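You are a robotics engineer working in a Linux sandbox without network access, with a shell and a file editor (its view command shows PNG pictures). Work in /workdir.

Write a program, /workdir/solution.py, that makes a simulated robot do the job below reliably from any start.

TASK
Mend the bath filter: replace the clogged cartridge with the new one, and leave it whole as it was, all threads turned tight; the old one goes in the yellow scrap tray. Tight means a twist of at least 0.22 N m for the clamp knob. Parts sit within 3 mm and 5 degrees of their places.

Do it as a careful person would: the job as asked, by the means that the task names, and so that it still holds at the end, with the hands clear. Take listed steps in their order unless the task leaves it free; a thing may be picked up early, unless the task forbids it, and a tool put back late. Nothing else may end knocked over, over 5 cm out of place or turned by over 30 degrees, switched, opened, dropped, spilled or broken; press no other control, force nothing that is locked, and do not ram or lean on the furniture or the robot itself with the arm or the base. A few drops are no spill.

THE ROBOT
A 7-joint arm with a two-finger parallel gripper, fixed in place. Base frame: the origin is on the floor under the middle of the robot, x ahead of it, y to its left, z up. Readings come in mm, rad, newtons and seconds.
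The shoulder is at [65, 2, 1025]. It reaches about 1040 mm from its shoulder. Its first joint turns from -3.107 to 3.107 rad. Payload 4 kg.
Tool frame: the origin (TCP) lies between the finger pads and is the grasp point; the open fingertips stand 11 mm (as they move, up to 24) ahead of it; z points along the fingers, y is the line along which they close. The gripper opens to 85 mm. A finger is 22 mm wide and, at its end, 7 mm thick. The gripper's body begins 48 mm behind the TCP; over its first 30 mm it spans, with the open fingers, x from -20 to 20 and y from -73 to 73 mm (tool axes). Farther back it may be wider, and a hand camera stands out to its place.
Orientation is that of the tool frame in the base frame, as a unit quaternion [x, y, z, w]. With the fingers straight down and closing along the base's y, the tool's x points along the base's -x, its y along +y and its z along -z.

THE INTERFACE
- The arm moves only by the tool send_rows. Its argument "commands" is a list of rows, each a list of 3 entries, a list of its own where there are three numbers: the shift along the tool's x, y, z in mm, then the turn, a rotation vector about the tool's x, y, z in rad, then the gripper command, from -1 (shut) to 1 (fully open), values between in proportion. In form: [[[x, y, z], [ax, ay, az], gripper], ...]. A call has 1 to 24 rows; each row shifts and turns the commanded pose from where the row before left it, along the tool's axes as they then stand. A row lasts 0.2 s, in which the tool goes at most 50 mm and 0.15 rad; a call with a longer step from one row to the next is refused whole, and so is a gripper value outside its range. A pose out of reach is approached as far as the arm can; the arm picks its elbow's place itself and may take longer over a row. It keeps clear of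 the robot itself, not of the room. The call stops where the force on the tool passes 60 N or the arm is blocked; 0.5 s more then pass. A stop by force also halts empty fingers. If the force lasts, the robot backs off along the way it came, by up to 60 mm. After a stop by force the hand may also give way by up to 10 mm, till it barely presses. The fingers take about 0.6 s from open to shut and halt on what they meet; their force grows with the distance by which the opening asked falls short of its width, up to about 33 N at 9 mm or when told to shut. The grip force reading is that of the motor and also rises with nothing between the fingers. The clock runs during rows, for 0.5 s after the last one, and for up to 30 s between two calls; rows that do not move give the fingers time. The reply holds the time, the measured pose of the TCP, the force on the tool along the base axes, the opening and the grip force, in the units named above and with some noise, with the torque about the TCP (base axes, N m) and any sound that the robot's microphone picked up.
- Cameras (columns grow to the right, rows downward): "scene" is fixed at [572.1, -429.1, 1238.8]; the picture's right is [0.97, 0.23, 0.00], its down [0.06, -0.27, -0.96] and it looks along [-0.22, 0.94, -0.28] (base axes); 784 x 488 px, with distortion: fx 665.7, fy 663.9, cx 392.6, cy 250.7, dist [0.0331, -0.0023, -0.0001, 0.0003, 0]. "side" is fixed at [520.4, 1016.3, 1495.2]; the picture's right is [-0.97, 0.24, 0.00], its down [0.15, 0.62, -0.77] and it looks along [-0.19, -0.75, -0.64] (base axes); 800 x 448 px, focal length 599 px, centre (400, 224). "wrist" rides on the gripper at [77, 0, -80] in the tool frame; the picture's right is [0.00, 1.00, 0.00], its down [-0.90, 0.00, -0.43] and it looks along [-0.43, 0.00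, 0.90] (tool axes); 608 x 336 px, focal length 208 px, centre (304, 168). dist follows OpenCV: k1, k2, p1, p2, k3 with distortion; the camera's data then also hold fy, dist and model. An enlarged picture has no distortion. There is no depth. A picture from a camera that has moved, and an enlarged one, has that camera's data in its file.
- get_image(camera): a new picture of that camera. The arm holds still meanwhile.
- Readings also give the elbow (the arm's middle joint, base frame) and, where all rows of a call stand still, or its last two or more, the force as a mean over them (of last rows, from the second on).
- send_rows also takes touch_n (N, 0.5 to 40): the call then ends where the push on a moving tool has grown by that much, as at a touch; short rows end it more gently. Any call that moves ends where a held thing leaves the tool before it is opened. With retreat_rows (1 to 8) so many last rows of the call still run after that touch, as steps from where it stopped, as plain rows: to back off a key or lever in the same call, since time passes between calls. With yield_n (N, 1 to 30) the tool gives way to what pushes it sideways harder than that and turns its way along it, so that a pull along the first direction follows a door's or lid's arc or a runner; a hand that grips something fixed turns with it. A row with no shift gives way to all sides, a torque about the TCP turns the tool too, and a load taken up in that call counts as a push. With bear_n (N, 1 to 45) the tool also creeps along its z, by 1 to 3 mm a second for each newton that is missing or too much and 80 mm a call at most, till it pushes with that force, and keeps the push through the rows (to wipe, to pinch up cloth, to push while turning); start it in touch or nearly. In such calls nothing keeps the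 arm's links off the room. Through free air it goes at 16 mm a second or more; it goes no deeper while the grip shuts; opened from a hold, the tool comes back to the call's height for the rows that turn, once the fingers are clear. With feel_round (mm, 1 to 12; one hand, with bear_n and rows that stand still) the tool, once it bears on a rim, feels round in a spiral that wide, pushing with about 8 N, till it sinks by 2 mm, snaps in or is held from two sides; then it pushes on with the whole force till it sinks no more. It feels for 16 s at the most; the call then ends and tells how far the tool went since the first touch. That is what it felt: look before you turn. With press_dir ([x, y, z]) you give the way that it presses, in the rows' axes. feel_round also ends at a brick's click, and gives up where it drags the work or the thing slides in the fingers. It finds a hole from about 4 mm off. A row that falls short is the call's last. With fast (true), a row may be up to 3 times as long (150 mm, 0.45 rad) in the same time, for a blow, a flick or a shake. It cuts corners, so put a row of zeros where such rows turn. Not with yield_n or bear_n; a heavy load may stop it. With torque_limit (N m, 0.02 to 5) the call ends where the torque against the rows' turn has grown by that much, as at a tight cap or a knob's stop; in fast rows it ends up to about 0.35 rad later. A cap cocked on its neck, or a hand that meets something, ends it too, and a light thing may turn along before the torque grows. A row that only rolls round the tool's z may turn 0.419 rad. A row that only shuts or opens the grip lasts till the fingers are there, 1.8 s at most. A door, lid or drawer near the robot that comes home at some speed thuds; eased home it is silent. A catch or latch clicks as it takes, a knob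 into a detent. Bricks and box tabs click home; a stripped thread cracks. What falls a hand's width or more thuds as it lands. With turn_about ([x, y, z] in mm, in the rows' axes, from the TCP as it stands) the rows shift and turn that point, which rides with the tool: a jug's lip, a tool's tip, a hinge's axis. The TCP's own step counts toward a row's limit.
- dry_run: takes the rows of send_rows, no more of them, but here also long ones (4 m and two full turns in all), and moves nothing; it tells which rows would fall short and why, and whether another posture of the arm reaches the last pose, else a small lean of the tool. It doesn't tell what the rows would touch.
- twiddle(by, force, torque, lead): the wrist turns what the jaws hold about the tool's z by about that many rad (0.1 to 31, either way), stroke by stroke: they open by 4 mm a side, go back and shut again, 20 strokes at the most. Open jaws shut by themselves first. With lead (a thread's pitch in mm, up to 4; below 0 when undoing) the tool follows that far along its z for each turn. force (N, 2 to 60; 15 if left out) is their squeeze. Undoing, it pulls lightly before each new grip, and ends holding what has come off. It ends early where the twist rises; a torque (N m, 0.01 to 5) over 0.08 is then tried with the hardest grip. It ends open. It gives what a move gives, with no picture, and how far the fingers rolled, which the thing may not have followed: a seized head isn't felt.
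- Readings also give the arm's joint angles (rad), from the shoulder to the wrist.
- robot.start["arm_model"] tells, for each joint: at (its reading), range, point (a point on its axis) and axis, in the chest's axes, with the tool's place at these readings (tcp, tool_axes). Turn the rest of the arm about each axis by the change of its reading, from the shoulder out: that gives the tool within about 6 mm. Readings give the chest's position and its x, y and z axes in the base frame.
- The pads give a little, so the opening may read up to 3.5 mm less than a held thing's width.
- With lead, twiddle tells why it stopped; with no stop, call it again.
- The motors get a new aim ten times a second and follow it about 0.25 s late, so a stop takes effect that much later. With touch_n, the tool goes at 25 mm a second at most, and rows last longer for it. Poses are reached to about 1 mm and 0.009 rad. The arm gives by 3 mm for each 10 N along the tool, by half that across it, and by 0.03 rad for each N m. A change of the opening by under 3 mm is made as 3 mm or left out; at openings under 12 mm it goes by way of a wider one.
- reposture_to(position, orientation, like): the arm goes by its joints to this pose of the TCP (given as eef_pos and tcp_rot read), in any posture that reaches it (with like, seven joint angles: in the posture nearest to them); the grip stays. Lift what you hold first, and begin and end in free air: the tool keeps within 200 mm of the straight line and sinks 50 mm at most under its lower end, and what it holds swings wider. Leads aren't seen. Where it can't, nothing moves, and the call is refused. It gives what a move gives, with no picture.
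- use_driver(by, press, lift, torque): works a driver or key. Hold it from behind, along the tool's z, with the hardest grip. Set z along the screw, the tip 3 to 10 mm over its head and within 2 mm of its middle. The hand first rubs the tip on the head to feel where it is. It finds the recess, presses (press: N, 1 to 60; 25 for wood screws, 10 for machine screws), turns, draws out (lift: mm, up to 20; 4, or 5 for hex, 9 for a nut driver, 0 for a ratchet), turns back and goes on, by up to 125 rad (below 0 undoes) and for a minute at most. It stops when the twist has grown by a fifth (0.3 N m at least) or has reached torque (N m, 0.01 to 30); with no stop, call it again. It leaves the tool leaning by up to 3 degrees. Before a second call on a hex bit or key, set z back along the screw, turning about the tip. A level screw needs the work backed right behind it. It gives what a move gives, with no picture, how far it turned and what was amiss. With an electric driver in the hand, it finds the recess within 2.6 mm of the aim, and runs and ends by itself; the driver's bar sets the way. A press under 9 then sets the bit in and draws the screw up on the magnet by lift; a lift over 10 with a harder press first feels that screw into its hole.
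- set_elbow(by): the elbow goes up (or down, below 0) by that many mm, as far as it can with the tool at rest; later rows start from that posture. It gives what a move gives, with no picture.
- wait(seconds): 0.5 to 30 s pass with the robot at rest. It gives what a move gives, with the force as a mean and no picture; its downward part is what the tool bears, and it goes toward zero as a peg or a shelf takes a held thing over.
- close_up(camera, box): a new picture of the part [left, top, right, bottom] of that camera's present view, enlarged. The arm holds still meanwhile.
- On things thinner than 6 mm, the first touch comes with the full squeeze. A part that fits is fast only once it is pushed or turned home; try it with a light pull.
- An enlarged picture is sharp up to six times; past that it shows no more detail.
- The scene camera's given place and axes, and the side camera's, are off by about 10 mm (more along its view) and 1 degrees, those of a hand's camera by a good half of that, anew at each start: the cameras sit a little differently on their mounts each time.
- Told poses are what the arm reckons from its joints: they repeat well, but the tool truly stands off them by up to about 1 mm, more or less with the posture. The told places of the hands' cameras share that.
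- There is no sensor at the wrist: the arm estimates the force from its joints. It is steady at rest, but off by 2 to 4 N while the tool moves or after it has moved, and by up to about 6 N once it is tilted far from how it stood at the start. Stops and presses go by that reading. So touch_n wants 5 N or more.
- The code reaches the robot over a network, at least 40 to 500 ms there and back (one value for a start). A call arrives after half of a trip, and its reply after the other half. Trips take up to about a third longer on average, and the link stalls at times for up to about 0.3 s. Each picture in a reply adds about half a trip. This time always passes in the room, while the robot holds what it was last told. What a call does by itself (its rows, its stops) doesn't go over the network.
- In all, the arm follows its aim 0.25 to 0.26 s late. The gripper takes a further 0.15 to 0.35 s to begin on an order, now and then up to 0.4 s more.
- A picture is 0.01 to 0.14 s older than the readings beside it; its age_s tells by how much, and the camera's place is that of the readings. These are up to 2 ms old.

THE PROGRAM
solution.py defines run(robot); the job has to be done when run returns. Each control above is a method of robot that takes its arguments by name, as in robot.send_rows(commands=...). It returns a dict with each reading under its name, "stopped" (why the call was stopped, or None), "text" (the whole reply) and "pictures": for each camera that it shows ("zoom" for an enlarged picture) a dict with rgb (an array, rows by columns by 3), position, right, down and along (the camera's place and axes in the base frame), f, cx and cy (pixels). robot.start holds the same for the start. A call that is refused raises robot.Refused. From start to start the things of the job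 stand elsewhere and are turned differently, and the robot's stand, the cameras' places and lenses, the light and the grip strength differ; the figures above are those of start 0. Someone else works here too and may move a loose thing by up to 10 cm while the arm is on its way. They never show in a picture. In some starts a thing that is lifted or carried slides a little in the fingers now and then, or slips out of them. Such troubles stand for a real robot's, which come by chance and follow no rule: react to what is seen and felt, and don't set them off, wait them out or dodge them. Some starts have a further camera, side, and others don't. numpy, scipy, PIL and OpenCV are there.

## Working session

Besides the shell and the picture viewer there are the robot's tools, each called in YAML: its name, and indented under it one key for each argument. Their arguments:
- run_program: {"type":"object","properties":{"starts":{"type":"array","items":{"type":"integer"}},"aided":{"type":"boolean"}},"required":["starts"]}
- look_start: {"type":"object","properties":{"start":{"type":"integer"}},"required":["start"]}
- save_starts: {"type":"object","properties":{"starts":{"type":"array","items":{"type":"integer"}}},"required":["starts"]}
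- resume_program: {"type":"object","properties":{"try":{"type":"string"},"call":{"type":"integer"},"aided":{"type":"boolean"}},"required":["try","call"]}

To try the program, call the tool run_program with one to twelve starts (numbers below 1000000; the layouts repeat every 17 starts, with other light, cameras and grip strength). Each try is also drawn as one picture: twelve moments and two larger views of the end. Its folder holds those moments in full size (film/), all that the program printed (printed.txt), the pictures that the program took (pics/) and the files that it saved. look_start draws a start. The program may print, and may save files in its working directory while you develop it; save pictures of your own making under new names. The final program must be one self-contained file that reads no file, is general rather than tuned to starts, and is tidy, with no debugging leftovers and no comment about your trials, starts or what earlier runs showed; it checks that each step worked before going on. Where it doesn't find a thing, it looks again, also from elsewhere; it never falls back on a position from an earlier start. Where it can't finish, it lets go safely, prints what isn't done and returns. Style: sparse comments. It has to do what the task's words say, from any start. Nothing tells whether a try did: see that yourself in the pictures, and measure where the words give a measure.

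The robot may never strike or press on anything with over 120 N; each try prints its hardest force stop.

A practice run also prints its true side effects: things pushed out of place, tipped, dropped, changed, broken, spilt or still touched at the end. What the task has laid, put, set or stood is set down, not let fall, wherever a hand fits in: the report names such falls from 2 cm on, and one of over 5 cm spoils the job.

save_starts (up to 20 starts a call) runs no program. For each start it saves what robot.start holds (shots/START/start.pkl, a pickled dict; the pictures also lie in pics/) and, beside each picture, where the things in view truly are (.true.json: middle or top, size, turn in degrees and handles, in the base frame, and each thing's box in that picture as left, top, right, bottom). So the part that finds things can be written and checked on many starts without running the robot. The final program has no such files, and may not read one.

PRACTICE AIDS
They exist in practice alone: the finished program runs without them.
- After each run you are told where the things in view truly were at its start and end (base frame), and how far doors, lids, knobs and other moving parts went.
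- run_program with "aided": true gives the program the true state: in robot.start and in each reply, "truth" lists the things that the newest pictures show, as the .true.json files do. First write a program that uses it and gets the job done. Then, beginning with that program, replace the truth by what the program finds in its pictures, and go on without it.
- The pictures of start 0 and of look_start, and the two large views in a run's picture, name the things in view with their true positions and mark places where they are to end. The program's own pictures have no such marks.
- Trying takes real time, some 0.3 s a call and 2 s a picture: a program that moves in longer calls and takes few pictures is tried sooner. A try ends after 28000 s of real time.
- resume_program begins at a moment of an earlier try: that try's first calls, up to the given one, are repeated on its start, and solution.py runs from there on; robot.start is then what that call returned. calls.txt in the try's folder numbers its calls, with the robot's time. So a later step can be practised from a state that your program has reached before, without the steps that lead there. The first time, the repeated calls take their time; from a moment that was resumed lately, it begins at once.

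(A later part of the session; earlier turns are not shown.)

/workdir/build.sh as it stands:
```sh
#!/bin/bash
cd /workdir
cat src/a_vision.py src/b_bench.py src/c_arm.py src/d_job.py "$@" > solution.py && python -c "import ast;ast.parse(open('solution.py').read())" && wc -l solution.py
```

```bash
cd /workdir && cat src/b_bench.py src/c_arm.py
```

```text
def red_patches(view):
    """Where the knob's top would be for each compact red patch, ranged by the patch's size."""
    count, _, stats, centres = cv2.connectedComponentsWithStats(np.uint8(view.likeness('red') > 0.5))
    for (_, _, width, height, area), centre in zip(stats[1:], centres[1:]):
        if area > max(60, 0.55 * width * height) and max(width, height) < 2 * min(width, height):
            yield view.at_depth(centre, view.f * 43 / width) + 10 * UP


def has_blue_under(view, top):
    pixels = view.project(top - np.arange(25, 165, 4.0)[:, None] * UP)
    return np.sum(sample(view.likeness('blue'), pixels) * view.frames(pixels)) > 1.5


# ---------------------------------------------------------------- the bench

CELL = 4.0
KNOB_TOP, STUD_TOP, BASE_TOP, TRAY_TOP = 194, 180, 36, 35
SEATS = {KNOB: KNOB_TOP, BOWL: 168, OLD: 144, NEW: 144}
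TRAY_HALF = np.array([75.0, 70.0])


def grown(image, by):
    size = 2 * int(np.ceil(by / CELL)) + 1
    return cv2.dilate(image, cv2.getStructuringElement(cv2.MORPH_ELLIPSE, (size, size)))


class Bench:
    """A map of the bench round the filter's foot, and where the parts were last seen."""

    def __init__(self, foot):
        self.foot, self.z = foot, foot[2]
        steps = np.arange(-700, 700, CELL)
        self.points = foot + np.stack(np.meshgrid(steps, steps, [0]), -1)[:, :, 0]
        self.bare = np.zeros(self.points.shape[:2], bool)
        self.pale = self.bare.copy()
        self.extent = np.zeros(self.bare.shape, np.uint8)
        self.tray = None
        self.poses = {part: self.seat(part) for part in (KNOB, BOWL, OLD)}

    def seat(self, part):
        return Pose(self.foot + SEATS[part] * UP)

    def on_stud(self, pose):
        return apart(pose.p, self.foot) < 15 and pose.tilt < 0.3

    def is_seated(self, part):
        pose = self.poses[part]
        return self.on_stud(pose) and pose.tilt < 0.06 and abs(pose.p[2] - self.seat(part).p[2]) < 3

    def record(self, part, pose):
        """Note a part's pose; one that is seated also tells where the stud is."""
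        self.poses[part] = pose
        if self.is_seated(part):
            off = (pose.p - self.foot) * [1, 1, 0]
            self.foot = self.foot + off * (1 if np.linalg.norm(off) > 3 else 0.25)

    def bears(self, points, floor):
        """Whether there is anything at that height for a part to rest on."""
        return self.lookup(self.extent, points) > 0 if floor == self.z else apart(points, self.foot) < 130

    def in_tray(self, part):
        return np.all(abs(self.tray.local(self.poses[part].at(part.hull()))[:, :2]) < TRAY_HALF + 4)

    def cells(self, points):
        index = np.round((points[..., :2] - self.points[0, 0, :2]) / CELL).astype(np.int32)
        return np.clip(index, 0, len(self.points) - 1)

    def lookup(self, grid, points):
        index = self.cells(points)
        return grid[index[..., 1], index[..., 0]]

    def flatten(self, view, image, height=0):
        """The picture laid onto the map, 0 where the camera doesn't see it."""
        points = self.points + height * UP
        return sample(image, view.project(points)) * view.shows(points)

    def bare_in(self, view):
        """Which cells have the colour that prevails round the filter."""
        green, warm, light = (self.flatten(view, c) for c in (view.green, view.warm, view.light))
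        distance = apart(self.points, self.foot)
        around = (light > 0) & (distance > 100) & (distance < 220)
        return ((abs(green - np.median(green[around])) < 0.05) & (abs(warm - np.median(warm[around])) < 0.2)
                & (light > np.median(light[around]) - 0.7))

    def note(self, view):
        self.bare |= cv2.medianBlur(np.uint8(self.bare_in(view)), 5) > 0
        self.pale |= self.flatten(view, view.likeness('white')) > 0.3
        patches, _ = cv2.findContours(np.uint8(self.bare), cv2.RETR_EXTERNAL, cv2.CHAIN_APPROX_SIMPLE)
        cv2.fillConvexPoly(self.extent, cv2.convexHull(max(patches, key=cv2.contourArea)), 1)

    def find_tray(self, view, near, radius):
        """The yellow rectangle of the tray's size that stands out best (or None), and its merit."""
        yellow = self.flatten(view, view.likeness('yellow'), TRAY_TOP / 2)
        other = self.flatten(view, ramp(view.green, 0, 0.04) * ramp(-view.warm, -0.3, -0.2), TRAY_TOP / 2)
        steps = np.arange(-120, 121, CELL)
        window = np.stack(np.meshgrid(steps, steps, [0]), -1)[:, :, 0]
        best, merit = None, 0.35
        for yaw in np.radians(np.arange(0, 180, 6)):
            out = np.max(abs(window @ turn(yaw * UP))[..., :2] - TRAY_HALF, -1)
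            kernel = np.float32(1.0 * (out < 4) - 1.0 * (out >= 4) * (out < 24)) / np.sum(out < 4)
            rating = cv2.filter2D(yellow - 0.5 * other, -1, kernel) * (apart(self.points, near) < radius)
            if rating.max() > merit:
                best, merit = Pose(self.points.reshape(-1, 3)[rating.argmax()], turn(yaw * UP)), rating.max()
        return best, merit

    def relief(self, without=None, clutter=45):
        """The height of what stands on each cell; unknown things count as clutter, pale ones as cloth."""
        heights = np.float32(np.where(self.bare, 0, np.where(self.pale, clutter / 3, clutter)))

        def stamp(points, draw=cv2.fillConvexPoly):
            mask = np.zeros_like(heights)
            draw(mask, cv2.convexHull(self.cells(points)), float(points[:, 2].max() - self.z))
            np.maximum(heights, mask, out=heights)

        ring = heading(np.linspace(0, 2 * np.pi, 16, endpoint=False))
        if self.tray:
            corners = self.tray.at([[x * TRAY_HALF[0], y * TRAY_HALF[1], TRAY_TOP] for x in (-1, 1) for y in (-1, 1)])
            heights[apart(self.points, self.tray.p) < 130] = 0
            stamp(corners, lambda mask, hull, z: cv2.polylines(mask, [hull], True, z, 2))
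        if without not in self.poses or not self.on_stud(self.poses[without]):
            stamp(self.foot + 8 * ring + STUD_TOP * UP)
        for part, pose in self.poses.items():
            if part is not without:
                stamp(pose.at(part.hull()))
        return heights + self.z

    def clear_away(self, part):
        """Mark as bare the patch that a part covers or hides."""
        self.bare |= (apart(self.points, self.poses[part].p) < 60) & (apart(self.points, self.foot) > 105)

    def avoid(self, point):
        self.bare &= apart(self.points, point) > 25

    def free_spots(self, part):
        """Places to stand a part on, the roomiest near the filter first."""
        relief = self.relief(part)
        room = cv2.distanceTransform(np.uint8(self.bare & (relief == self.z)), cv2.DIST_L2, 5) * CELL
        tall = cv2.distanceTransform(np.uint8(relief < self.z + 50), cv2.DIST_L2, 5) * CELL
        rating = (np.minimum(room, 85) + 0.5 * np.minimum(tall, 150) - 0.08 * apart(self.points, self.foot)
                  - np.maximum(apart(self.points, SHOULDER) - 620, 0) - np.maximum(400 - apart(self.points, SHOULDER), 0))
        rating[room < part.radius + 15] = -np.inf
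        for _ in range(5):
            if np.isfinite(rating.max()):
                spot = self.points.reshape(-1, 3)[rating.argmax()]
                rating[apart(self.points, spot) < 60] = -np.inf
                yield spot


# ---------------------------------------------------------------- the arm

SHOULDER = np.array([65.0, 2.0, 1025.0])
WRIST, REACH = 310, 716     # from the TCP back to the wrist, and from there to the shoulder
FLIP = np.diag([1.0, -1.0, -1.0])
STILL = [0, 0, 0]


class Mishap(Exception):
    """A step went wrong; it may be tried again."""


def aim(azimuth, lean=0.0, roll=0.0):
    """Fingers down and leaning towards the azimuth, where the camera also is unless rolled away."""
    return turn(azimuth * UP) @ turn([0, -lean, 0]) @ turn(roll * UP) @ FLIP


def bearing(p):
    return np.arctan2(p[1] - SHOULDER[1], p[0] - SHOULDER[0])


def yaw_of(R):
    _, _, z, w = Rotation.from_matrix(R).as_quat()
    return wrap(2 * np.arctan2(z, w))


def roll_of(tool):
    return wrap(yaw_of(tool.R @ FLIP) - bearing(tool.p))


def excess(tool):
    """How far the pose lies outside the arm's reach, seen from above."""
    wrist = tool.p - WRIST * tool.axis - SHOULDER
    return np.hypot(*wrist[:2]) - np.sqrt(max(REACH ** 2 - wrist[2] ** 2, 0))


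def within_reach(tool):
    return tool.shifted(-max(excess(tool), 0) * heading(bearing(tool.p - WRIST * tool.axis)))


def path(start, goal, step, spin):
    """Poses along a straight line, turning the way round that keeps the last joint off its stop."""
    change = goal.R @ start.R.T
    yaw = roll_of(goal) - roll_of(start) + wrap(bearing(goal.p) - bearing(start.p))
    yaw += wrap(yaw_of(change) - yaw)
    lean = Rotation.from_matrix(turn(-yaw * UP) @ change).as_rotvec()
    count = int(max(np.linalg.norm(goal.p - start.p) / step, np.hypot(yaw, np.linalg.norm(lean)) / spin)) + 1
    return [Pose(start.p + t * (goal.p - start.p), turn(t * yaw * UP) @ turn(t * lean) @ start.R)
            for t in np.linspace(0, 1, count + 1)[1:]]


@lru_cache(maxsize=16)
def hand_points(opening):
    """Points on the gripper, its camera and the wrist, in the tool's frame."""
    def box(*spans):
        axes = [np.linspace(low, high, int(abs(high - low) / 16) + 2) for low, high in spans]
        return np.stack(np.meshgrid(*axes), -1).reshape(-1, 3)

    half, tip = opening / 2, fingertip(opening)
    finger = [box((-11, 11), (half, half + 8), (tip - 30, tip)), box((-16, 16), (half, half + 32), (-48, tip - 40))]
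    ring = heading(np.linspace(0, 2 * np.pi, 12, endpoint=False))
    return np.vstack([*finger, *(points * [1, -1, 1] for points in finger),
                      box((-20, 20), (-73, 73), (-78, -48)), box((-62, 100), (-20, 20), (-112, -78)),
                      box((0, 85), (-45, 45), (-160, -145)), *(46 * ring - z * UP for z in range(110, 370, 25))])


class Arm:
    def __init__(self, robot):
        self.robot, self.reading, self.command = robot, robot.start, 1.0
        self.cameras = robot.start['pictures']
        self.eye = self.pose.inverse() @ camera_of(self.cameras['wrist'])
        self.mount = np.zeros(6)

    @property
    def pose(self):
        return Pose(self.reading['eef_pos'], Rotation.from_quat(self.reading['tcp_rot']).as_matrix())

    @property
    def opening(self):
        return self.reading['opening']

    def look(self, camera='wrist', box=None):
        reply = self.robot.close_up(camera=camera, box=box) if box else self.robot.get_image(camera=camera)
        picture = reply['pictures']['zoom' if box else camera]
        return View(picture, self.mount, self.pose, self.opening) if camera == 'wrist' else View(picture)

    def close_up(self, point, radius):
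        lens = Lens((self.pose @ self.eye).nudged(self.mount), self.cameras['wrist'])
        return self.look('wrist', lens.box(point, radius))

    def send(self, rows, **limits):
        """Run the rows; True if one of the given limits ended them."""
        for i in range(0, len(rows), 24):
            self.reading = self.robot.send_rows(commands=rows[i:i + 24], **limits)
            why = self.reading['stopped']
            if why and (not limits or 'left the tool' in why):
                raise Mishap(why)
            if why:
                return True
        return False

    def rows(self, goals, step, spin):
        poses = [self.pose]
        for goal in goals:
            poses += path(poses[-1], goal, step, spin)
        changes = [a.inverse() @ b for a, b in zip(poses, poses[1:])]
        return [[c.p.tolist(), Rotation.from_matrix(c.R).as_rotvec().tolist(), self.command] for c in changes]

    def can_follow(self, goals):
        try:
            return 'would fall short' not in self.robot.dry_run(commands=self.rows(goals, 150, 0.5))
        except self.robot.Refused:
            return False

    def move(self, *goals, step=40):
        for goal in goals:
            if not self.pose.is_near(goal, 0.5, 0.005):
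                self.send(self.rows([goal], step, 0.14))
            if not self.pose.is_near(goal, 12, 0.1):
                raise Mishap('the arm fell short')

    def settle(self, goal):
        for _ in range(2):
            self.move(goal, step=15)

    def touch(self, goal, force):
        """Move gently; True if something pushed back on the way."""
        return self.send(self.rows([goal], 20, 0.1), touch_n=force)

    def reposture(self, goal):
        like = [float(bearing(goal.p)), 0.36, 0, 1.2, 0, 1.22, 0]
        with suppress(self.robot.Refused):
            self.reading = self.robot.reposture_to(
                position=goal.p.tolist(), orientation=Rotation.from_matrix(goal.R).as_quat().tolist(), like=like)
        self.move(goal)

    def grip(self, opening):
        command = min(opening, 85) / 42.5 - 1
        if command != self.command:
            self.command = command
            self.send([[STILL, STILL, command]])

    def shift(self, z):
        self.send([[[0, 0, z], STILL, self.command], [STILL, STILL, self.command], [STILL, STILL, self.command]])

    def roll(self, angle, rate=0.4, **limits):
        """Turn about the fingers' direction; above 0 is clockwise, seen from the wrist."""
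        count = int(abs(angle) / rate) + 1
        return self.send([[STILL, [0, 0, angle / count], self.command]] * count, **limits)
```

```bash
cd /workdir && cat src/d_job.py
```

```text
# ---------------------------------------------------------------- the job

PITCH = 1.25
FLAT = np.pi / 12       # the knob is gripped this far round from a lobe, and from there every 30 degrees
ANY_TILT = tuple(np.arange(0.3, 3, 0.3))


def station(point):
    """A pose from which the wrist camera overlooks the bench round the point."""
    azimuth = bearing(point)
    out = np.clip(apart(point, SHOULDER) - 40, 400, 650)
    return within_reach(Pose(SHOULDER * [1, 1, 0] + out * heading(azimuth) + (point[2] + 370) * UP, aim(azimuth, 0.36)))


def grasp(part, spin, lean):
    """The tool's pose in the part's frame, with the pads on the part's axis."""
    R = aim(spin, lean)
    return Pose(-(part.grip - 4 * abs(np.sin(lean))) * UP - (fingertip(part.width) - 8) * R[:, 2], R)


def opening_for(part):
    return min(1.5 * part.width, 85)


def hand_round(part):
    return np.vstack([hand_points(opening_for(part)), hand_points(part.width)])


def rests(part, hold):
    """Poses over the origin in which the held part can be let go, the most upright first."""
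    tool, hand = hold.inverse(), hand_round(part)
    hinge = unit(tool.R[:, 1] * [1, 1, 0])
    for tilt in part.rests:
        turns = [turn(side * tilt * hinge) for side in (1, -1)]
        R = min(turns, key=lambda R: R[2] @ tool.axis)
        pose = Pose(part.height / 2 * R[:, 2] * [1, 1, 0] + part.rise(tilt) * UP, R)
        if (pose @ tool).at(hand)[:, 2].min() > 2:
            yield pose


def upright(pose):
    return Pose(pose.p, swing(pose.axis, UP) @ pose.R)


class Job:
    def __init__(self, robot):
        self.arm, self.bench = Arm(robot), None
        self.held = None                      # the part in the fingers
        self.hold = self.first_hold = None    # its pose in the tool's frame, now and when it was gripped
        self.blocked = []                     # grasps that met something
        self.troubles = Mishap, robot.Refused

    # ------------------------------------------------------------ finding things

    def sight_knob(self, camera, near=None):
        """The knob on the filter, as this camera sees it, and the close-up that shows it."""
        wide = self.arm.look(camera)
        for guess in red_patches(wide):
            if has_blue_under(wide, guess) if near is None else np.linalg.norm(guess - near) < 100:
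                view = self.arm.look(camera, wide.box(guess, 34))
                for top in red_patches(view):
                    pose, merit = verified(KNOB, Pose(top), view, (100, 0.01))
                    if merit > 0.6 and apart(pose.p, SHOULDER) < 900:
                        return pose, view
        return None, None

    def find_filter(self):
        arm = self.arm
        level = max(arm.pose.p[2], 1130) - 370
        for azimuth in (None, 0.2, 0.8, 1.4, -0.4, -1.0):
            if azimuth is not None:
                arm.reposture(station(SHOULDER * [1, 1, 0] + 500 * heading(azimuth) + level * UP))
            for camera in arm.cameras:
                knob, _ = self.sight_knob(camera)
                if knob:
                    arm.reposture(station(np.r_[knob.p[:2], max(knob.p[2] - KNOB_TOP, level - 30)]))
                    knob, _ = self.sight_knob('wrist', knob.p)
                if knob:
                    return knob
        raise Mishap('the filter is nowhere to be seen')

    def calibrate(self):
        """Views of the knob from all round give both its place and how the wrist camera sits."""
        knob = self.find_filter()
        views, tops = [], []
        for lean, roll, height in ((0.4, 0, 110), (0, 0, 60), (0, 2, 35), (0, -2, 35), (0, 0, 35)):
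            self.arm.move(within_reach(Pose(knob.p + height * UP, aim(bearing(knob.p), lean, roll))))
            seen, view = self.sight_knob('wrist', knob.p)
            if not seen:
                raise Mishap('the knob was lost from sight')
            views.append(view)
            tops.append(seen.p)
            A = np.block([[np.eye(3), -v.told.R] for v in views] + [[np.zeros((3, 3)), 0.15 * np.eye(3)]])
            knob = Pose(np.linalg.lstsq(A, np.r_[np.ravel(tops), 0, 0, 0], rcond=None)[0][:3], seen.R)
        knob, share, mount = refine(KNOB, upright(knob), views, (20, 0.003), (12, 10, 8, 5, 3, 1.5, 1, 1), True)
        if share < 0.8:
            raise Mishap('the views of the knob disagree')
        self.arm.mount, self.bench = mount, Bench(knob.p - KNOB_TOP * UP)

    def survey(self):
        bench, trays = self.bench, []
        across = heading(bearing(bench.foot) + np.pi / 2)
        for side in (0, 230, -230):
            self.travel(station(bench.foot + side * across))
            view = self.arm.look()
            bench.note(view)
            trays.append(bench.find_tray(view, bench.foot, 550))
        bench.tray = max(trays, key=lambda found: found[1])[0]
        if not bench.tray:
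            self.locate_tray(bench.foot, 550)
        self.locate(NEW, bench.foot, 450)
        bench.clear_away(NEW)

    def inspect(self, part, guess):
        """The part's exact pose if it is still about where it was, else None."""
        view = self.arm.close_up(part.middle(guess), part.height / 2 + 20)
        pose, merit = verified(part, guess, view, (10, 0.03))
        return pose if merit else None

    def spot(self, part, near, radius, tilts):
        bench, reach = self.bench, part.height / 2 + 20
        floors = bench.z + np.array([0, BASE_TOP, SEATS[part] - part.height])
        guess, _ = search(part, self.arm.look(), near, radius, floors, tilts, bench.bears)
        if not guess:
            return None
        view = self.arm.close_up(part.middle(guess), reach + 10)
        pose, merit = search(part, view, part.middle(guess), reach, floors, part.rests, bench.bears)
        if merit < 0.65:
            leaning, better = search(part, view, part.middle(guess), reach, floors, ANY_TILT, bench.bears)
            if better > max(merit + 0.15, 0.5) and abs(leaning.axis[2]) < 0.98:
                return leaning
        return upright(pose) if pose and pose.tilt < 0.15 else pose

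    def look_round(self, near):
        """Go to one station after another, giving the place that each overlooks."""
        near = np.r_[near[:2], self.bench.z]
        for place in [near] + [near + 200 * heading(bearing(near) + a) for a in (1.6, -1.6, 3.1, 0)]:
            self.travel(station(place))
            yield place

    def locate(self, part, near, radius=300):
        for tilts in (part.rests, part.rests + ANY_TILT):
            for place in self.look_round(near):
                pose = self.spot(part, place, radius, tilts)
                if pose:
                    self.bench.poses[part] = pose
                    return
        raise Mishap(f'the {part.name} is nowhere to be seen')

    def locate_tray(self, near, radius=200):
        for _ in self.look_round(near):
            tray, _ = self.bench.find_tray(self.arm.look(), near, radius)
            if tray:
                self.bench.tray = tray
                return
        raise Mishap('the scrap tray is nowhere to be seen')

    # ------------------------------------------------------------ getting about

    def gap(self, tools, body, relief):
        points = np.concatenate([tool.at(body) for tool in tools])
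        return np.min(points[:, 2] - self.bench.lookup(relief, points))

    def route(self, goal):
        """Up, across and down to the goal, no higher than it takes; None if there is no way."""
        start, body, over_all = self.arm.pose, hand_points(self.arm.opening), self.bench.z + STUD_TOP + 20
        if self.held:
            body, over_all = np.vstack([body, self.hold.at(self.held.hull())]), over_all + self.held.height
        relief = np.maximum(grown(self.bench.relief(self.held), 20), self.bench.z + 25)
        needs = [min(self.gap([end], body, relief) - 1, 10) for end in (start, goal)]
        for z in min(max(start.p[2], goal.p[2]), over_all) + np.arange(0, 300, 15):
            a, b = (within_reach(end.shifted(max(z - end.p[2], 0) * UP)) for end in (start, goal))
            legs = (start, a, needs[0]), (a, b, 10), (b, goal, needs[1])
            if all(self.gap(path(p, q, 15, 0.2), body, relief) >= need for p, q, need in legs):
                return [a, b, goal]

    def travel(self, goal):
        """Go to a goal high over the bench, and take up the usual posture there."""
        with suppress(Mishap):
            self.arm.move(*self.route(goal) or [])
        if self.arm.pose.p[2] < self.bench.z + 280:
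            raise Mishap('there is no clear way up')
        self.arm.reposture(goal)

    def follow(self, way, force=12):
        """Go along the way, its last leg gently."""
        self.arm.move(*way[:-1])
        if self.arm.touch(way[-1], force):
            raise Mishap('something is in the way')

    def plan(self, part, tools, rise, clutters=(45,)):
        """The first of these tool poses that is clear and within reach, and the way to a point above it."""
        hand = hand_round(part)
        for clutter in clutters:
            relief = grown(self.bench.relief(part, clutter), 7)
            for tool in tools:
                over = tool.shifted(rise * UP)
                if excess(over) < 0 and abs(roll_of(tool)) < 2.7 and self.gap([tool], hand, relief) > 1.5:
                    way = self.route(over)
                    if way and self.arm.can_follow([*way, tool]):
                        return tool, way
        raise Mishap(f'the hand has no room for the {part.name}')

    # ------------------------------------------------------------ picking up

    def upright_grasps(self, part, pose, roll):
        first = FLAT if part is KNOB else bearing(pose.p) - yaw_of(pose.R)
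        over_stud = Pose(self.bench.foot + (STUD_TOP + part.height + 15) * UP)
        for lean in np.arange(0, 0.8, 0.06):
            if excess(over_stud @ grasp(part, bearing(over_stud.p), lean)) < (0 if part is KNOB else -5):
                for spin in first + np.arange(12) * np.pi / 6:
                    tool = self.off_floor(part, pose, spin, lean)
                    if tool:
                        yield abs(roll_of(tool) - roll) + (30 if part is KNOB else 4) * lean, tool

    def toppled_grasps(self, part, pose):
        """Grasps that share the turn to a more upright rest between picking up and setting down."""
        skyward = np.arctan2(pose.R[2, 1], pose.R[2, 0])
        spins = FLAT + np.arange(12) * np.pi / 6 if pose.tilt > 2.85 else skyward + np.array([0, np.pi])
        for spin in spins:
            for lean in np.linspace(-1, 1, 63) * (np.pi if part is KNOB else 1.6):
                tool = self.off_floor(part, pose, spin, lean)
                rest = tool and next(rests(part, tool.inverse() @ pose), None)
                if rest:
                    last = rest @ pose.inverse() @ tool
                    yield 3 * rest.tilt + (np.pi - tool.tilt) ** 2 + (np.pi - last.tilt) ** 2 + 0.1 * abs(roll_of(tool)), tool

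    def off_floor(self, part, pose, spin, lean):
        """The grasp, raised a little if the fingers would touch what the part rests on; None if that won't do."""
        tool = pose @ grasp(part, spin, lean)
        floor = max(self.bench.z, pose.p[2] - part.rise(pose.tilt))
        lack = floor + 2.5 - tool.at(hand_round(part))[:, 2].min()
        if lack < 8 and not any(tool.is_near(other, 15, 0.35) for other in self.blocked):
            return tool.shifted(max(lack, 0) * UP)

    def grasps(self, part, pose, roll):
        """Tool poses that hold the part, the handiest first."""
        if pose.tilt < 0.15:
            rated = self.upright_grasps(part, pose, roll)
        else:
            ends = [pose] + [part.reversed(pose)] * part.reversible
            rated = [entry for end in ends for entry in self.toppled_grasps(part, end)]
        return [tool for _, tool in sorted(rated, key=lambda entry: entry[0])]

    def approach(self, part, roll=0.0):
        """Bring the open fingers round the part, making sure on the way that it is still there."""
        arm, pose = self.arm, self.bench.poses[part]
        arm.grip(opening_for(part))
        rise = 32 if pose.tilt < 0.15 else part.radius + 45
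        tool, way = self.plan(part, self.grasps(part, pose, roll), rise, (45, 20, 0))
        self.follow(way)
        for height, allowed in ((rise, 12), (rise, 2), (0, 5)):
            seen = self.inspect(part, pose)
            if not seen or np.linalg.norm(seen.p - pose.p) > allowed:
                raise Mishap(f'the {part.name} has moved')
            tool, pose = tool.shifted(seen.p - pose.p), seen
            self.bench.record(part, pose)
            if allowed > 2:
                arm.settle(tool.shifted(height * UP))
            elif arm.touch(tool, 8):
                self.blocked.append(tool)
                raise Mishap(f'the fingers met something by the {part.name}')

    def holds(self, part):
        return abs(self.arm.opening - part.width) < 6 and self.arm.reading['gripper_force'] > 5

    def shut_on(self, part):
        self.arm.grip(0)
        if not self.holds(part):
            raise Mishap(f'the fingers missed the {part.name}')

    def raise_clear(self):
        pose = self.arm.pose @ self.hold
        rise = self.bench.z + STUD_TOP + 12 + self.held.height - pose.p[2] if self.bench.on_stud(pose) else 25
        self.arm.move(self.arm.pose.shifted(max(rise, 0) * UP), step=15)

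    def lift(self, part):
        pose = self.bench.poses[part]
        if part.reversible and np.linalg.norm(pose.p - self.arm.pose.p) > part.height / 2:
            pose = self.bench.poses[part] = part.reversed(pose)
        self.held, self.hold = part, self.arm.pose.inverse() @ pose
        self.check_hold()
        self.first_hold = self.hold
        self.raise_clear()
        self.secure()

    def secure(self):
        """Put the part back if it has slid so far that it may fall."""
        part, origin = self.held, self.bench.poses[self.held]
        self.check_hold()
        if np.linalg.norm(self.hold.p - self.first_hold.p) > part.grip - 3 and apart(origin.p, self.arm.pose.p) < 60:
            if self.bench.on_stud(origin):
                self.lower_over_stud(origin, 0)
                self.release()
            else:
                self.set_down(origin)
            raise Mishap(f'the {part.name} slid in the fingers')

    def check_hold(self):
        """See how the part now sits in the fingers; returns its pose."""
        part, guess = self.held, self.arm.pose @ self.hold
        if not self.holds(part):
            raise Mishap(f'the {part.name} slipped out')
        view = self.arm.close_up(part.middle(guess), part.height / 2 + 20)
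        fits = [verified(part, guess.shifted(-slide * UP), view, (8, 0.08)) for slide in (0, 6, 12)]
        pose, merit = max(fits, key=lambda fit: fit[1])
        if merit:
            self.hold = self.arm.pose.inverse() @ pose
        return self.arm.pose @ self.hold

    def take(self, part):
        """Get the part into a grip that is fit for the job, standing it up first if need be."""
        for _ in range(6):
            if not self.held:
                self.approach(part)
                self.shut_on(part)
                self.lift(part)
            lean = np.pi - self.hold.tilt
            if self.bench.poses[part].tilt < 0.15 and (part is not KNOB or lean < 0.12):
                return
            self.park()
        raise Mishap(f'there is no good grip on the {part.name}')

    # ------------------------------------------------------------ putting down

    def carry(self, spots, rise, poses=None, roll=0.0):
        """Carry the held part to above the first spot that will do, and return the pose that it is to have there."""
        part, held, tools = self.held, self.hold.inverse(), []
        for pose in poses or [Pose(part.height * UP)]:
            for spot in spots:
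                first = roll - roll_of(pose.shifted(spot) @ held)
                tools += [Pose(spot, turn((first + extra) * UP)) @ pose @ held
                          for extra in sorted(np.arange(-2.5, 2.6, 0.5), key=abs)]
        tool, way = self.plan(part, tools, rise)
        goal = tool @ self.hold
        if way[0].p[2] > self.arm.pose.p[2] + 20:
            self.arm.move(way.pop(0))
            self.secure()
        self.follow(way)
        return goal

    def tool_for(self, goal, height):
        now = self.arm.pose @ self.hold
        return Pose(goal.p + height * UP, swing(now.axis, goal.axis) @ now.R) @ self.hold.inverse()

    def line_up(self, goal, height):
        """Lower the held part to that height over the goal, correcting for how it sits in the fingers."""
        self.arm.settle(self.tool_for(goal, self.check_hold().p[2] - goal.p[2]))
        if (self.arm.pose @ self.hold).p[2] - goal.p[2] > height + 4:
            self.follow([self.tool_for(goal, height)], 8)
            self.check_hold()
            self.arm.settle(self.tool_for(goal, height))

    def touch_down(self, goal, allowed):
        """Lower the held part till it bears; True if that is at the goal's height."""
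        for _ in range(2):
            self.arm.touch(self.tool_for(goal, -6), 6)
            if self.check_hold().p[2] - goal.p[2] < allowed:
                return True
            if self.arm.reading['force'][2] > 4:
                break
        return False

    def release(self):
        part = self.held
        self.bench.poses[part] = self.arm.pose @ self.hold
        self.held = None
        self.open_and_withdraw(part)

    def open_and_withdraw(self, part):
        self.arm.grip(opening_for(part))
        self.arm.move(within_reach(self.arm.pose.shifted(40 * UP)), step=20)
        pose = self.inspect(part, self.bench.poses[part])
        if not pose:
            raise Mishap(f'the {part.name} did not stay put')
        self.bench.record(part, pose)

    def set_down(self, goal):
        self.line_up(goal, 12)
        if not self.touch_down(goal, 5):
            raise Mishap(f'something is in the way of the {self.held.name}')
        self.release()

    def park(self):
        part = self.held
        self.set_down(self.carry(list(self.bench.free_spots(part)), 35, list(rests(part, self.hold))))

    def lower_over_stud(self, goal, short):
        """Lower the held part from above the stud till it is at most that far short of the goal."""
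        self.line_up(goal, 26)
        if not self.touch_down(goal, short + 3.5):
            self.arm.send([[STILL, STILL, -1]] * 2, bear_n=8, feel_round=5, press_dir=(-self.arm.pose.R[2]).tolist())
            if self.check_hold().p[2] - goal.p[2] > short + 3.5:
                raise Mishap(f'the {self.held.name} did not go home')

    def bring_to_stud(self, roll=0.0, short=0.0):
        above = self.carry([self.bench.foot + (STUD_TOP + 15) * UP], 0, roll=roll)
        self.lower_over_stud(Pose(self.bench.seat(self.held).p, above.R), short)

    def put_aside(self, part):
        self.take(part)
        self.park()

    def fit(self, part):
        self.take(part)
        self.bring_to_stud()
        self.release()
        if not self.bench.is_seated(part):
            raise Mishap(f'the {part.name} does not sit right')

    def is_scrapped(self, part):
        bench = self.bench
        if self.held or bench.on_stud(bench.poses[part]):
            return False
        self.locate_tray(bench.tray.p)
        if not self.inspect(part, bench.poses[part]):
            self.locate(part, bench.poses[part].p)
        return bench.in_tray(part)

    def scrap(self, part):
        bench = self.bench
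        for _ in range(3):
            if self.is_scrapped(part):
                return
            self.take(part)
            goal = self.carry([bench.tray.p + 4 * UP], TRAY_TOP + 25)
            tray, _ = bench.find_tray(self.arm.look(), bench.tray.p, 150)
            if not tray or apart(tray.p, bench.tray.p) > 20:
                self.locate_tray(bench.tray.p)
                goal = self.carry([bench.tray.p + 4 * UP], TRAY_TOP + 25)
            self.set_down(goal)
        raise Mishap(f'the {part.name} is not in the tray')

    # ------------------------------------------------------------ the knob's thread

    def knob_is_on(self):
        return not self.held and self.bench.on_stud(self.bench.poses[KNOB])

    def seize_knob(self, roll):
        """With the fingers round the knob, roll back and shut them on two of its flats; gives its height over its seat."""
        arm = self.arm
        arm.grip(opening_for(KNOB) - 6)
        arm.roll(roll_of(arm.pose) - roll)
        knob = self.inspect(KNOB, self.bench.poses[KNOB])
        if not knob or not self.bench.on_stud(knob):
            raise Mishap('the knob is not on the stud')
        knob = upright(knob)
        self.bench.record(KNOB, knob)
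        spin = bearing(knob.p) + roll - yaw_of(knob.R)
        arm.settle(knob @ grasp(KNOB, spin - wrap(spin - FLAT, np.pi / 6), 0))
        self.shut_on(KNOB)
        return knob.p[2] - self.bench.seat(KNOB).p[2]

    def knob_is_free(self):
        """A light pull, which is undone if the thread holds."""
        z = self.arm.pose.p[2]
        self.arm.shift(-5)
        if self.arm.pose.p[2] - z > 3 and self.arm.reading['force'][2] > -4:
            return True
        self.arm.shift(5)
        return False

    def undo_knob(self):
        self.approach(KNOB, -np.pi / 2)
        for _ in range(30):
            risen = self.seize_knob(-np.pi / 2)
            self.arm.roll(-np.pi)
            self.arm.shift(-PITCH / 2)
            if risen > 3 and self.knob_is_free():
                self.bench.poses[KNOB] = self.bench.poses[KNOB].shifted(5 * UP)
                return self.lift(KNOB)
        raise Mishap('the knob does not come off')

    def start_thread(self):
        self.bring_to_stud(roll=2, short=6.5)
        for _ in range(3):
            self.arm.roll(roll_of(self.arm.pose) + 2, 0.2, bear_n=6)
            self.arm.shift(-2.5)
            if not self.knob_is_free():
                self.bench.poses[KNOB], self.held = self.check_hold(), None
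                return
            self.arm.roll(-4)
            self.touch_down(self.bench.seat(KNOB), 10)
        raise Mishap('the thread does not take')

    def run_down(self):
        for _ in range(30):
            proud = self.seize_knob(np.pi / 2)
            if self.arm.roll(np.pi, 0.4 if proud > 2 else 0.06, torque_limit=0.45) and proud < 2:
                return
        raise Mishap('the knob does not go home')

    def turn_tight(self):
        """Turn on in small steps; True once the twist has stayed high, or the knob lags behind the pads' full grip."""
        arm, hard_steps = self.arm, 0
        self.seize_knob(1.0)
        gripped = arm.pose.inverse() @ self.bench.poses[KNOB]
        for _ in range(20):
            arm.roll(0.09, 0.035)
            hard_steps += arm.reading['wrist_torque'][2] > 0.35
            expected = arm.pose @ gripped
            knob = self.inspect(KNOB, expected)
            if not knob:
                raise Mishap('the knob was lost from sight')
            if hard_steps == 4 or wrap(yaw_of(knob.R @ expected.R.T), np.pi / 3) > 0.13:
                self.bench.poses[KNOB] = knob
                return True
        return False

    def remove_knob(self, knob):
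        if self.knob_is_on():
            self.undo_knob()
        self.put_aside(knob)

    def refit_knob(self, knob):
        if self.knob_is_on():
            self.approach(knob, np.pi / 2)
        else:
            self.take(knob)
            self.start_thread()
        self.run_down()
        if not any(self.turn_tight() for _ in range(3)):
            raise Mishap('the knob still turns freely')
        self.open_and_withdraw(knob)
        if not self.bench.is_seated(knob):
            raise Mishap('the knob does not sit right')

    # ------------------------------------------------------------ the whole

    def recover(self, part):
        """After a mishap: get clear, and find the part again unless it is still in the fingers."""
        if self.held and self.holds(self.held):
            self.bench.avoid(self.arm.pose.p)
            return self.raise_clear()
        lost, self.held = self.held, None
        self.arm.grip(opening_for(part))
        self.locate(part, self.arm.pose.p if lost else self.bench.poses[part].p)

    def persist(self, step, *parts):
        """Try a step again and again; True once it is done."""
        for tries in range(10):
            try:
                if tries and parts:
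                    self.recover(*parts)
                step(*parts)
                return True
            except self.troubles as mishap:
                print(f'Mishap: {mishap}.')
        return False

    def stand_back(self):
        """Set down whatever is still held, and take the hand out of the way."""
        arm = self.arm
        with suppress(*self.troubles):
            if self.held:
                self.park()
        with suppress(*self.troubles):
            if self.held and self.holds(self.held):
                arm.touch(arm.pose.shifted((self.bench.z - arm.pose.p[2]) * UP), 6)
            self.held = None
            arm.grip(max(arm.opening + 15, 60))
            self.travel(station(self.bench.foot))


def run(robot):
    job = Job(robot)
    steps = [('finding the filter', job.calibrate),
             ('finding the tray and the new cartridge', job.survey),
             ('taking the knob off', job.remove_knob, KNOB),
             ('taking the bowl off', job.put_aside, BOWL),
             ('scrapping the clogged cartridge', job.scrap, OLD),
             ('fitting the new cartridge', job.fit, NEW),
             ('fitting the bowl', job.fit, BOWL),
             ('screwing the knob on tight', job.refit_knob, KNOB),
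             ('checking the scrap tray', job.scrap, OLD)]
    while steps and job.persist(*steps[0][1:]):
        steps.pop(0)
    if job.bench:
        job.stand_back()
    print('Not done: ' + ', '.join(step[0] for step in steps) if steps else 'The filter is mended.')
```

```bash
cd /workdir && ./build.sh && cp -r src /tmp/src_030 && grep -n "truth\|open(" solution.py | head
```

```text
1293 solution.py
```

run_program:
  starts: [201,202,203,204,205,206,207,208,209,210,211,212]

```text
start 201: the program ran to its end; ended at 599 s after 455 calls; force stops 0; side effects: none; picture: runs/030_start201/film.png
truly, at the start (base frame, mm): new cartridge middle [758.0, 262.0, 810.0], turned -86.0 degrees; filter bowl middle [566.0, 382.0, 862.0], turned -45.0 degrees; clamp knob middle [566.0, 382.0, 941.0], turned -45.0 degrees; clogged cartridge middle [566.0, 382.0, 854.0], turned -45.0 degrees; yellow scrap tray top [362.0, 562.0, 764.0], turned -39.0 degrees
truly, at the end (base frame, mm): new cartridge middle [565.0, 382.0, 854.0], turned -70.0 degrees; filter bowl middle [566.0, 382.0, 862.0], turned -46.0 degrees; clamp knob middle [565.0, 383.0, 941.0], turned -57.0 degrees; clogged cartridge middle [357.0, 566.0, 814.0], turned -19.0 degrees; yellow scrap tray top [362.0, 562.0, 764.0], turned -39.0 degrees; filter base middle [565.0, 383.0, 850.0], turned -47.0 degrees; yellow scrap tray middle [362.0, 562.0, 777.0], turned -39.0 degrees
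The filter is mended.

start 202: the program ran to its end; ended at 584 s after 449 calls; force stops 0; side effects: none; picture: runs/030_start202/film.png
truly, at the start (base frame, mm): new cartridge middle [668.0, 141.0, 810.0], turned -95.0 degrees; filter bowl middle [530.0, 276.0, 862.0], turned -45.0 degrees; clamp knob middle [530.0, 276.0, 941.0], turned -45.0 degrees; clogged cartridge middle [530.0, 276.0, 854.0], turned -45.0 degrees; yellow scrap tray top [308.0, 417.0, 764.0], turned -56.0 degrees; yellow scrap tray middle [308.0, 417.0, 777.0], turned -56.0 degrees
truly, at the end (base frame, mm): new cartridge middle [530.0, 276.0, 854.0], turned -77.0 degrees; filter bowl middle [529.0, 276.0, 862.0], turned -44.0 degrees; clamp knob middle [530.0, 276.0, 941.0], turned -61.0 degrees; clogged cartridge middle [306.0, 415.0, 814.0], turned -16.0 degrees; yellow scrap tray top [308.0, 417.0, 764.0], turned -56.0 degrees; filter base middle [530.0, 276.0, 850.0], turned -45.0 degrees; yellow scrap tray middle [308.0, 417.0, 777.0], turned -56.0 degrees
The filter is mended.

start 203: the program ran to its end; ended at 597 s after 448 calls; force stops 0; side effects: none; picture: runs/030_start203/film.png
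truly, at the start (base frame, mm): new cartridge middle [561.0, 142.0, 810.0], turned -37.0 degrees; filter bowl middle [424.0, 311.0, 862.0], turned -45.0 degrees; clamp knob middle [424.0, 311.0, 941.0], turned -45.0 degrees; clogged cartridge middle [424.0, 311.0, 854.0], turned -45.0 degrees; yellow scrap tray top [261.0, 437.0, 764.0], turned -52.0 degrees; yellow scrap tray middle [261.0, 437.0, 777.0], turned -52.0 degrees; filter base middle [424.0, 311.0, 850.0], turned -45.0 degrees
truly, at the end (base frame, mm): new cartridge middle [419.0, 312.0, 854.0], turned -15.0 degrees; filter bowl middle [418.0, 311.0, 862.0], turned -39.0 degrees; clamp knob middle [419.0, 311.0, 941.0], turned -56.0 degrees; clogged cartridge middle [260.0, 439.0, 814.0], turned -20.0 degrees; yellow scrap tray top [261.0, 437.0, 764.0], turned -52.0 degrees; filter base middle [419.0, 311.0, 850.0], turned -48.0 degrees; yellow scrap tray middle [261.0, 437.0, 777.0], turned -52.0 degrees
The filter is mended.

start 204: the program ran to its end; ended at 619 s after 452 calls; force stops 0; side effects: none; picture: runs/030_start204/film.png
truly, at the start (base frame, mm): new cartridge middle [600.0, 332.0, 810.0], turned 74.0 degrees; filter bowl middle [495.0, 453.0, 862.0], turned -45.0 degrees; clamp knob middle [495.0, 453.0, 941.0], turned -45.0 degrees; clogged cartridge middle [495.0, 453.0, 854.0], turned -45.0 degrees; yellow scrap tray top [258.0, 563.0, 764.0], turned -41.0 degrees; yellow scrap tray middle [258.0, 563.0, 777.0], turned -41.0 degrees
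truly, at the end (base frame, mm): new cartridge middle [494.0, 452.0, 854.0], turned 89.0 degrees; filter bowl middle [495.0, 453.0, 862.0], turned -45.0 degrees; clamp knob middle [495.0, 453.0, 941.0], turned -74.0 degrees; clogged cartridge middle [255.0, 560.0, 814.0], turned -21.0 degrees; yellow scrap tray top [258.0, 563.0, 764.0], turned -41.0 degrees; filter base middle [495.0, 453.0, 850.0], turned -45.0 degrees; yellow scrap tray middle [258.0, 563.0, 777.0], turned -41.0 degrees
The filter is mended.

start 205: the program ran to its end; ended at 747 s after 456 calls; force stops 0; side effects: none; picture: runs/030_start205/film.png
truly, at the start (base frame, mm): new cartridge middle [605.0, 37.0, 810.0], turned 145.0 degrees; filter bowl middle [460.0, 276.0, 862.0], turned -45.0 degrees; clamp knob middle [460.0, 276.0, 941.0], turned -45.0 degrees; clogged cartridge middle [460.0, 276.0, 854.0], turned -45.0 degrees; yellow scrap tray top [255.0, 395.0, 764.0], turned -14.0 degrees
truly, at the end (base frame, mm): new cartridge middle [459.0, 275.0, 854.0], turned 176.0 degrees; filter bowl middle [460.0, 275.0, 862.0], turned -44.0 degrees; clamp knob middle [459.0, 276.0, 941.0], turned 121.0 degrees; clogged cartridge middle [252.0, 392.0, 814.0], turned -15.0 degrees; yellow scrap tray top [255.0, 395.0, 764.0], turned -14.0 degrees; filter base middle [459.0, 276.0, 850.0], turned -45.0 degrees; yellow scrap tray middle [255.0, 395.0, 777.0], turned -14.0 degrees
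The filter is mended.

start 206: the program ran to its end; ended at 704 s after 445 calls; force stops 0; side effects: none; picture: runs/030_start206/film.png
truly, at the start (base frame, mm): new cartridge middle [720.0, 191.0, 810.0], turned 15.0 degrees; filter bowl middle [601.0, 347.0, 862.0], turned -45.0 degrees; clamp knob middle [601.0, 347.0, 941.0], turned -45.0 degrees; clogged cartridge middle [601.0, 347.0, 854.0], turned -45.0 degrees; yellow scrap tray top [434.0, 501.0, 764.0], turned -49.0 degrees
truly, at the end (base frame, mm): new cartridge middle [600.0, 347.0, 854.0], turned 32.0 degrees; filter bowl middle [600.0, 348.0, 862.0], turned -41.0 degrees; clamp knob middle [601.0, 347.0, 941.0], turned -56.0 degrees; clogged cartridge middle [433.0, 498.0, 814.0], turned -23.0 degrees; yellow scrap tray top [435.0, 501.0, 764.0], turned -49.0 degrees; filter base middle [601.0, 347.0, 850.0], turned -45.0 degrees; yellow scrap tray middle [435.0, 501.0, 777.0], turned -49.0 degrees
The filter is mended.

start 207: the program ran to its end; ended at 803 s after 452 calls; force stops 0; side effects: none; picture: runs/030_start207/film.png
truly, at the start (base frame, mm): new cartridge middle [758.0, 126.0, 810.0], turned 17.0 degrees; filter bowl middle [601.0, 276.0, 862.0], turned -45.0 degrees; clamp knob middle [601.0, 276.0, 941.0], turned -45.0 degrees; clogged cartridge middle [601.0, 276.0, 854.0], turned -45.0 degrees; yellow scrap tray top [370.0, 396.0, 764.0], turned -81.0 degrees
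truly, at the end (base frame, mm): new cartridge middle [600.0, 276.0, 854.0], turned 37.0 degrees; filter bowl middle [601.0, 277.0, 862.0], turned -47.0 degrees; clamp knob middle [600.0, 276.0, 941.0], turned -69.0 degrees; clogged cartridge middle [364.0, 395.0, 814.0], turned -20.0 degrees; yellow scrap tray top [370.0, 396.0, 764.0], turned -81.0 degrees; filter base middle [600.0, 276.0, 850.0], turned -47.0 degrees; yellow scrap tray middle [370.0, 396.0, 777.0], turned -81.0 degrees
The filter is mended.

start 208: the program ran to its end; ended at 594 s after 452 calls; force stops 0; side effects: none; picture: runs/030_start208/film.png
truly, at the start (base frame, mm): new cartridge middle [719.0, 283.0, 810.0], turned -82.0 degrees; filter bowl middle [566.0, 382.0, 862.0], turned -45.0 degrees; clamp knob middle [566.0, 382.0, 941.0], turned -45.0 degrees; clogged cartridge middle [566.0, 382.0, 854.0], turned -45.0 degrees; yellow scrap tray top [337.0, 541.0, 764.0], turned -64.0 degrees
truly, at the end (base frame, mm): new cartridge middle [565.0, 381.0, 854.0], turned -68.0 degrees; filter bowl middle [565.0, 381.0, 862.0], turned -42.0 degrees; clamp knob middle [565.0, 382.0, 941.0], turned -52.0 degrees; clogged cartridge middle [334.0, 541.0, 814.0], turned -18.0 degrees; yellow scrap tray top [337.0, 542.0, 764.0], turned -64.0 degrees; filter base middle [565.0, 382.0, 850.0], turned -45.0 degrees
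The filter is mended.

start 209: the program ran to its end; ended at 613 s after 446 calls; force stops 0; side effects: none; picture: runs/030_start209/film.png
truly, at the start (base frame, mm): new cartridge middle [614.0, 275.0, 810.0], turned 28.0 degrees; filter bowl middle [459.0, 347.0, 862.0], turned -45.0 degrees; clamp knob middle [459.0, 347.0, 941.0], turned -45.0 degrees; clogged cartridge middle [459.0, 347.0, 854.0], turned -45.0 degrees; yellow scrap tray top [279.0, 533.0, 764.0], turned -50.0 degrees
truly, at the end (base frame, mm): new cartridge middle [461.0, 347.0, 854.0], turned 43.0 degrees; filter bowl middle [461.0, 346.0, 862.0], turned -44.0 degrees; clamp knob middle [460.0, 347.0, 941.0], turned -45.0 degrees; clogged cartridge middle [271.0, 534.0, 814.0], turned -17.0 degrees; yellow scrap tray top [279.0, 533.0, 764.0], turned -50.0 degrees; filter base middle [460.0, 347.0, 850.0], turned -45.0 degrees; yellow scrap tray middle [279.0, 533.0, 777.0], turned -50.0 degrees
The filter is mended.

start 210: the program ran to its end; ended at 782 s after 459 calls; force stops 0; side effects: none; picture: runs/030_start210/film.png
truly, at the start (base frame, mm): new cartridge middle [502.0, 143.0, 810.0], turned -145.0 degrees; filter bowl middle [424.0, 311.0, 862.0], turned -45.0 degrees; clamp knob middle [424.0, 311.0, 941.0], turned -45.0 degrees; clogged cartridge middle [424.0, 311.0, 854.0], turned -45.0 degrees; yellow scrap tray top [246.0, 440.0, 764.0], turned -30.0 degrees; yellow scrap tray middle [246.0, 440.0, 777.0], turned -30.0 degrees
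truly, at the end (base frame, mm): new cartridge middle [424.0, 310.0, 854.0], turned -123.0 degrees; filter bowl middle [423.0, 310.0, 862.0], turned -45.0 degrees; clamp knob middle [424.0, 311.0, 941.0], turned 130.0 degrees; clogged cartridge middle [243.0, 447.0, 814.0], turned -17.0 degrees; yellow scrap tray top [246.0, 441.0, 764.0], turned -30.0 degrees; filter base middle [424.0, 311.0, 850.0], turned -45.0 degrees; yellow scrap tray middle [246.0, 441.0, 777.0], turned -30.0 degrees
The filter is mended.

start 211: the program ran to its end; ended at 818 s after 430 calls; force stops 0; side effects: none; picture: runs/030_start211/film.png
truly, at the start (base frame, mm): new cartridge middle [618.0, 149.0, 810.0], turned 115.0 degrees; filter bowl middle [601.0, 347.0, 862.0], turned -45.0 degrees; clamp knob middle [601.0, 347.0, 941.0], turned -45.0 degrees; clogged cartridge middle [601.0, 347.0, 854.0], turned -45.0 degrees; yellow scrap tray top [451.0, 509.0, 764.0], turned -53.0 degrees
truly, at the end (base frame, mm): new cartridge middle [618.0, 149.0, 810.0], turned 115.0 degrees; filter bowl middle [341.0, 406.0, 826.0], turned -21.0 degrees; clamp knob middle [412.0, 338.0, 773.0], turned -121.0 degrees; clogged cartridge middle [444.0, 511.0, 814.0], turned -25.0 degrees; yellow scrap tray top [451.0, 509.0, 764.0], turned -53.0 degrees; filter base middle [600.0, 346.0, 850.0], turned -45.0 degrees; yellow scrap tray middle [451.0, 509.0, 777.0], turned -53.0 degrees
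Mishap: the new cartridge has moved.
Mishap: the new cartridge has moved.
Mishap: the new cartridge has moved.
Mishap: the new cartridge has moved.
Mishap: the new cartridge has moved.
Mishap: the new cartridge has moved.
Mishap: the new cartridge has moved.
Mishap: the new cartridge has moved.
Mishap: the new cartridge has moved.
Mishap: the new cartridge has moved.
Not done: fitting the new cartridge, fitting the bowl, screwing the knob on tight, checking the scrap tray

start 212: the program ran to its end; ended at 657 s after 503 calls; force stops 0; side effects: none; picture: runs/030_start212/film.png
truly, at the start (base frame, mm): new cartridge middle [743.0, 295.0, 810.0], turned 153.0 degrees; filter bowl middle [495.0, 453.0, 862.0], turned -45.0 degrees; clamp knob middle [495.0, 453.0, 941.0], turned -45.0 degrees; clogged cartridge middle [495.0, 453.0, 854.0], turned -45.0 degrees; yellow scrap tray top [292.0, 596.0, 764.0], turned -24.0 degrees
truly, at the end (base frame, mm): new cartridge middle [494.0, 452.0, 854.0], turned -169.0 degrees; filter bowl middle [494.0, 453.0, 862.0], turned -45.0 degrees; clamp knob middle [494.0, 453.0, 941.0], turned -47.0 degrees; clogged cartridge middle [287.0, 600.0, 814.0], turned -27.0 degrees; yellow scrap tray top [292.0, 597.0, 764.0], turned -24.0 degrees; filter base middle [494.0, 453.0, 850.0], turned -45.0 degrees; yellow scrap tray middle [292.0, 597.0, 777.0], turned -24.0 degrees
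Mishap: stopped in row 7: the held thing left the tool; the commanded pose is now the measured one.
Mishap: stopped in row 5: the held thing left the tool; the commanded pose is now the measured one.
The filter is mended.
```

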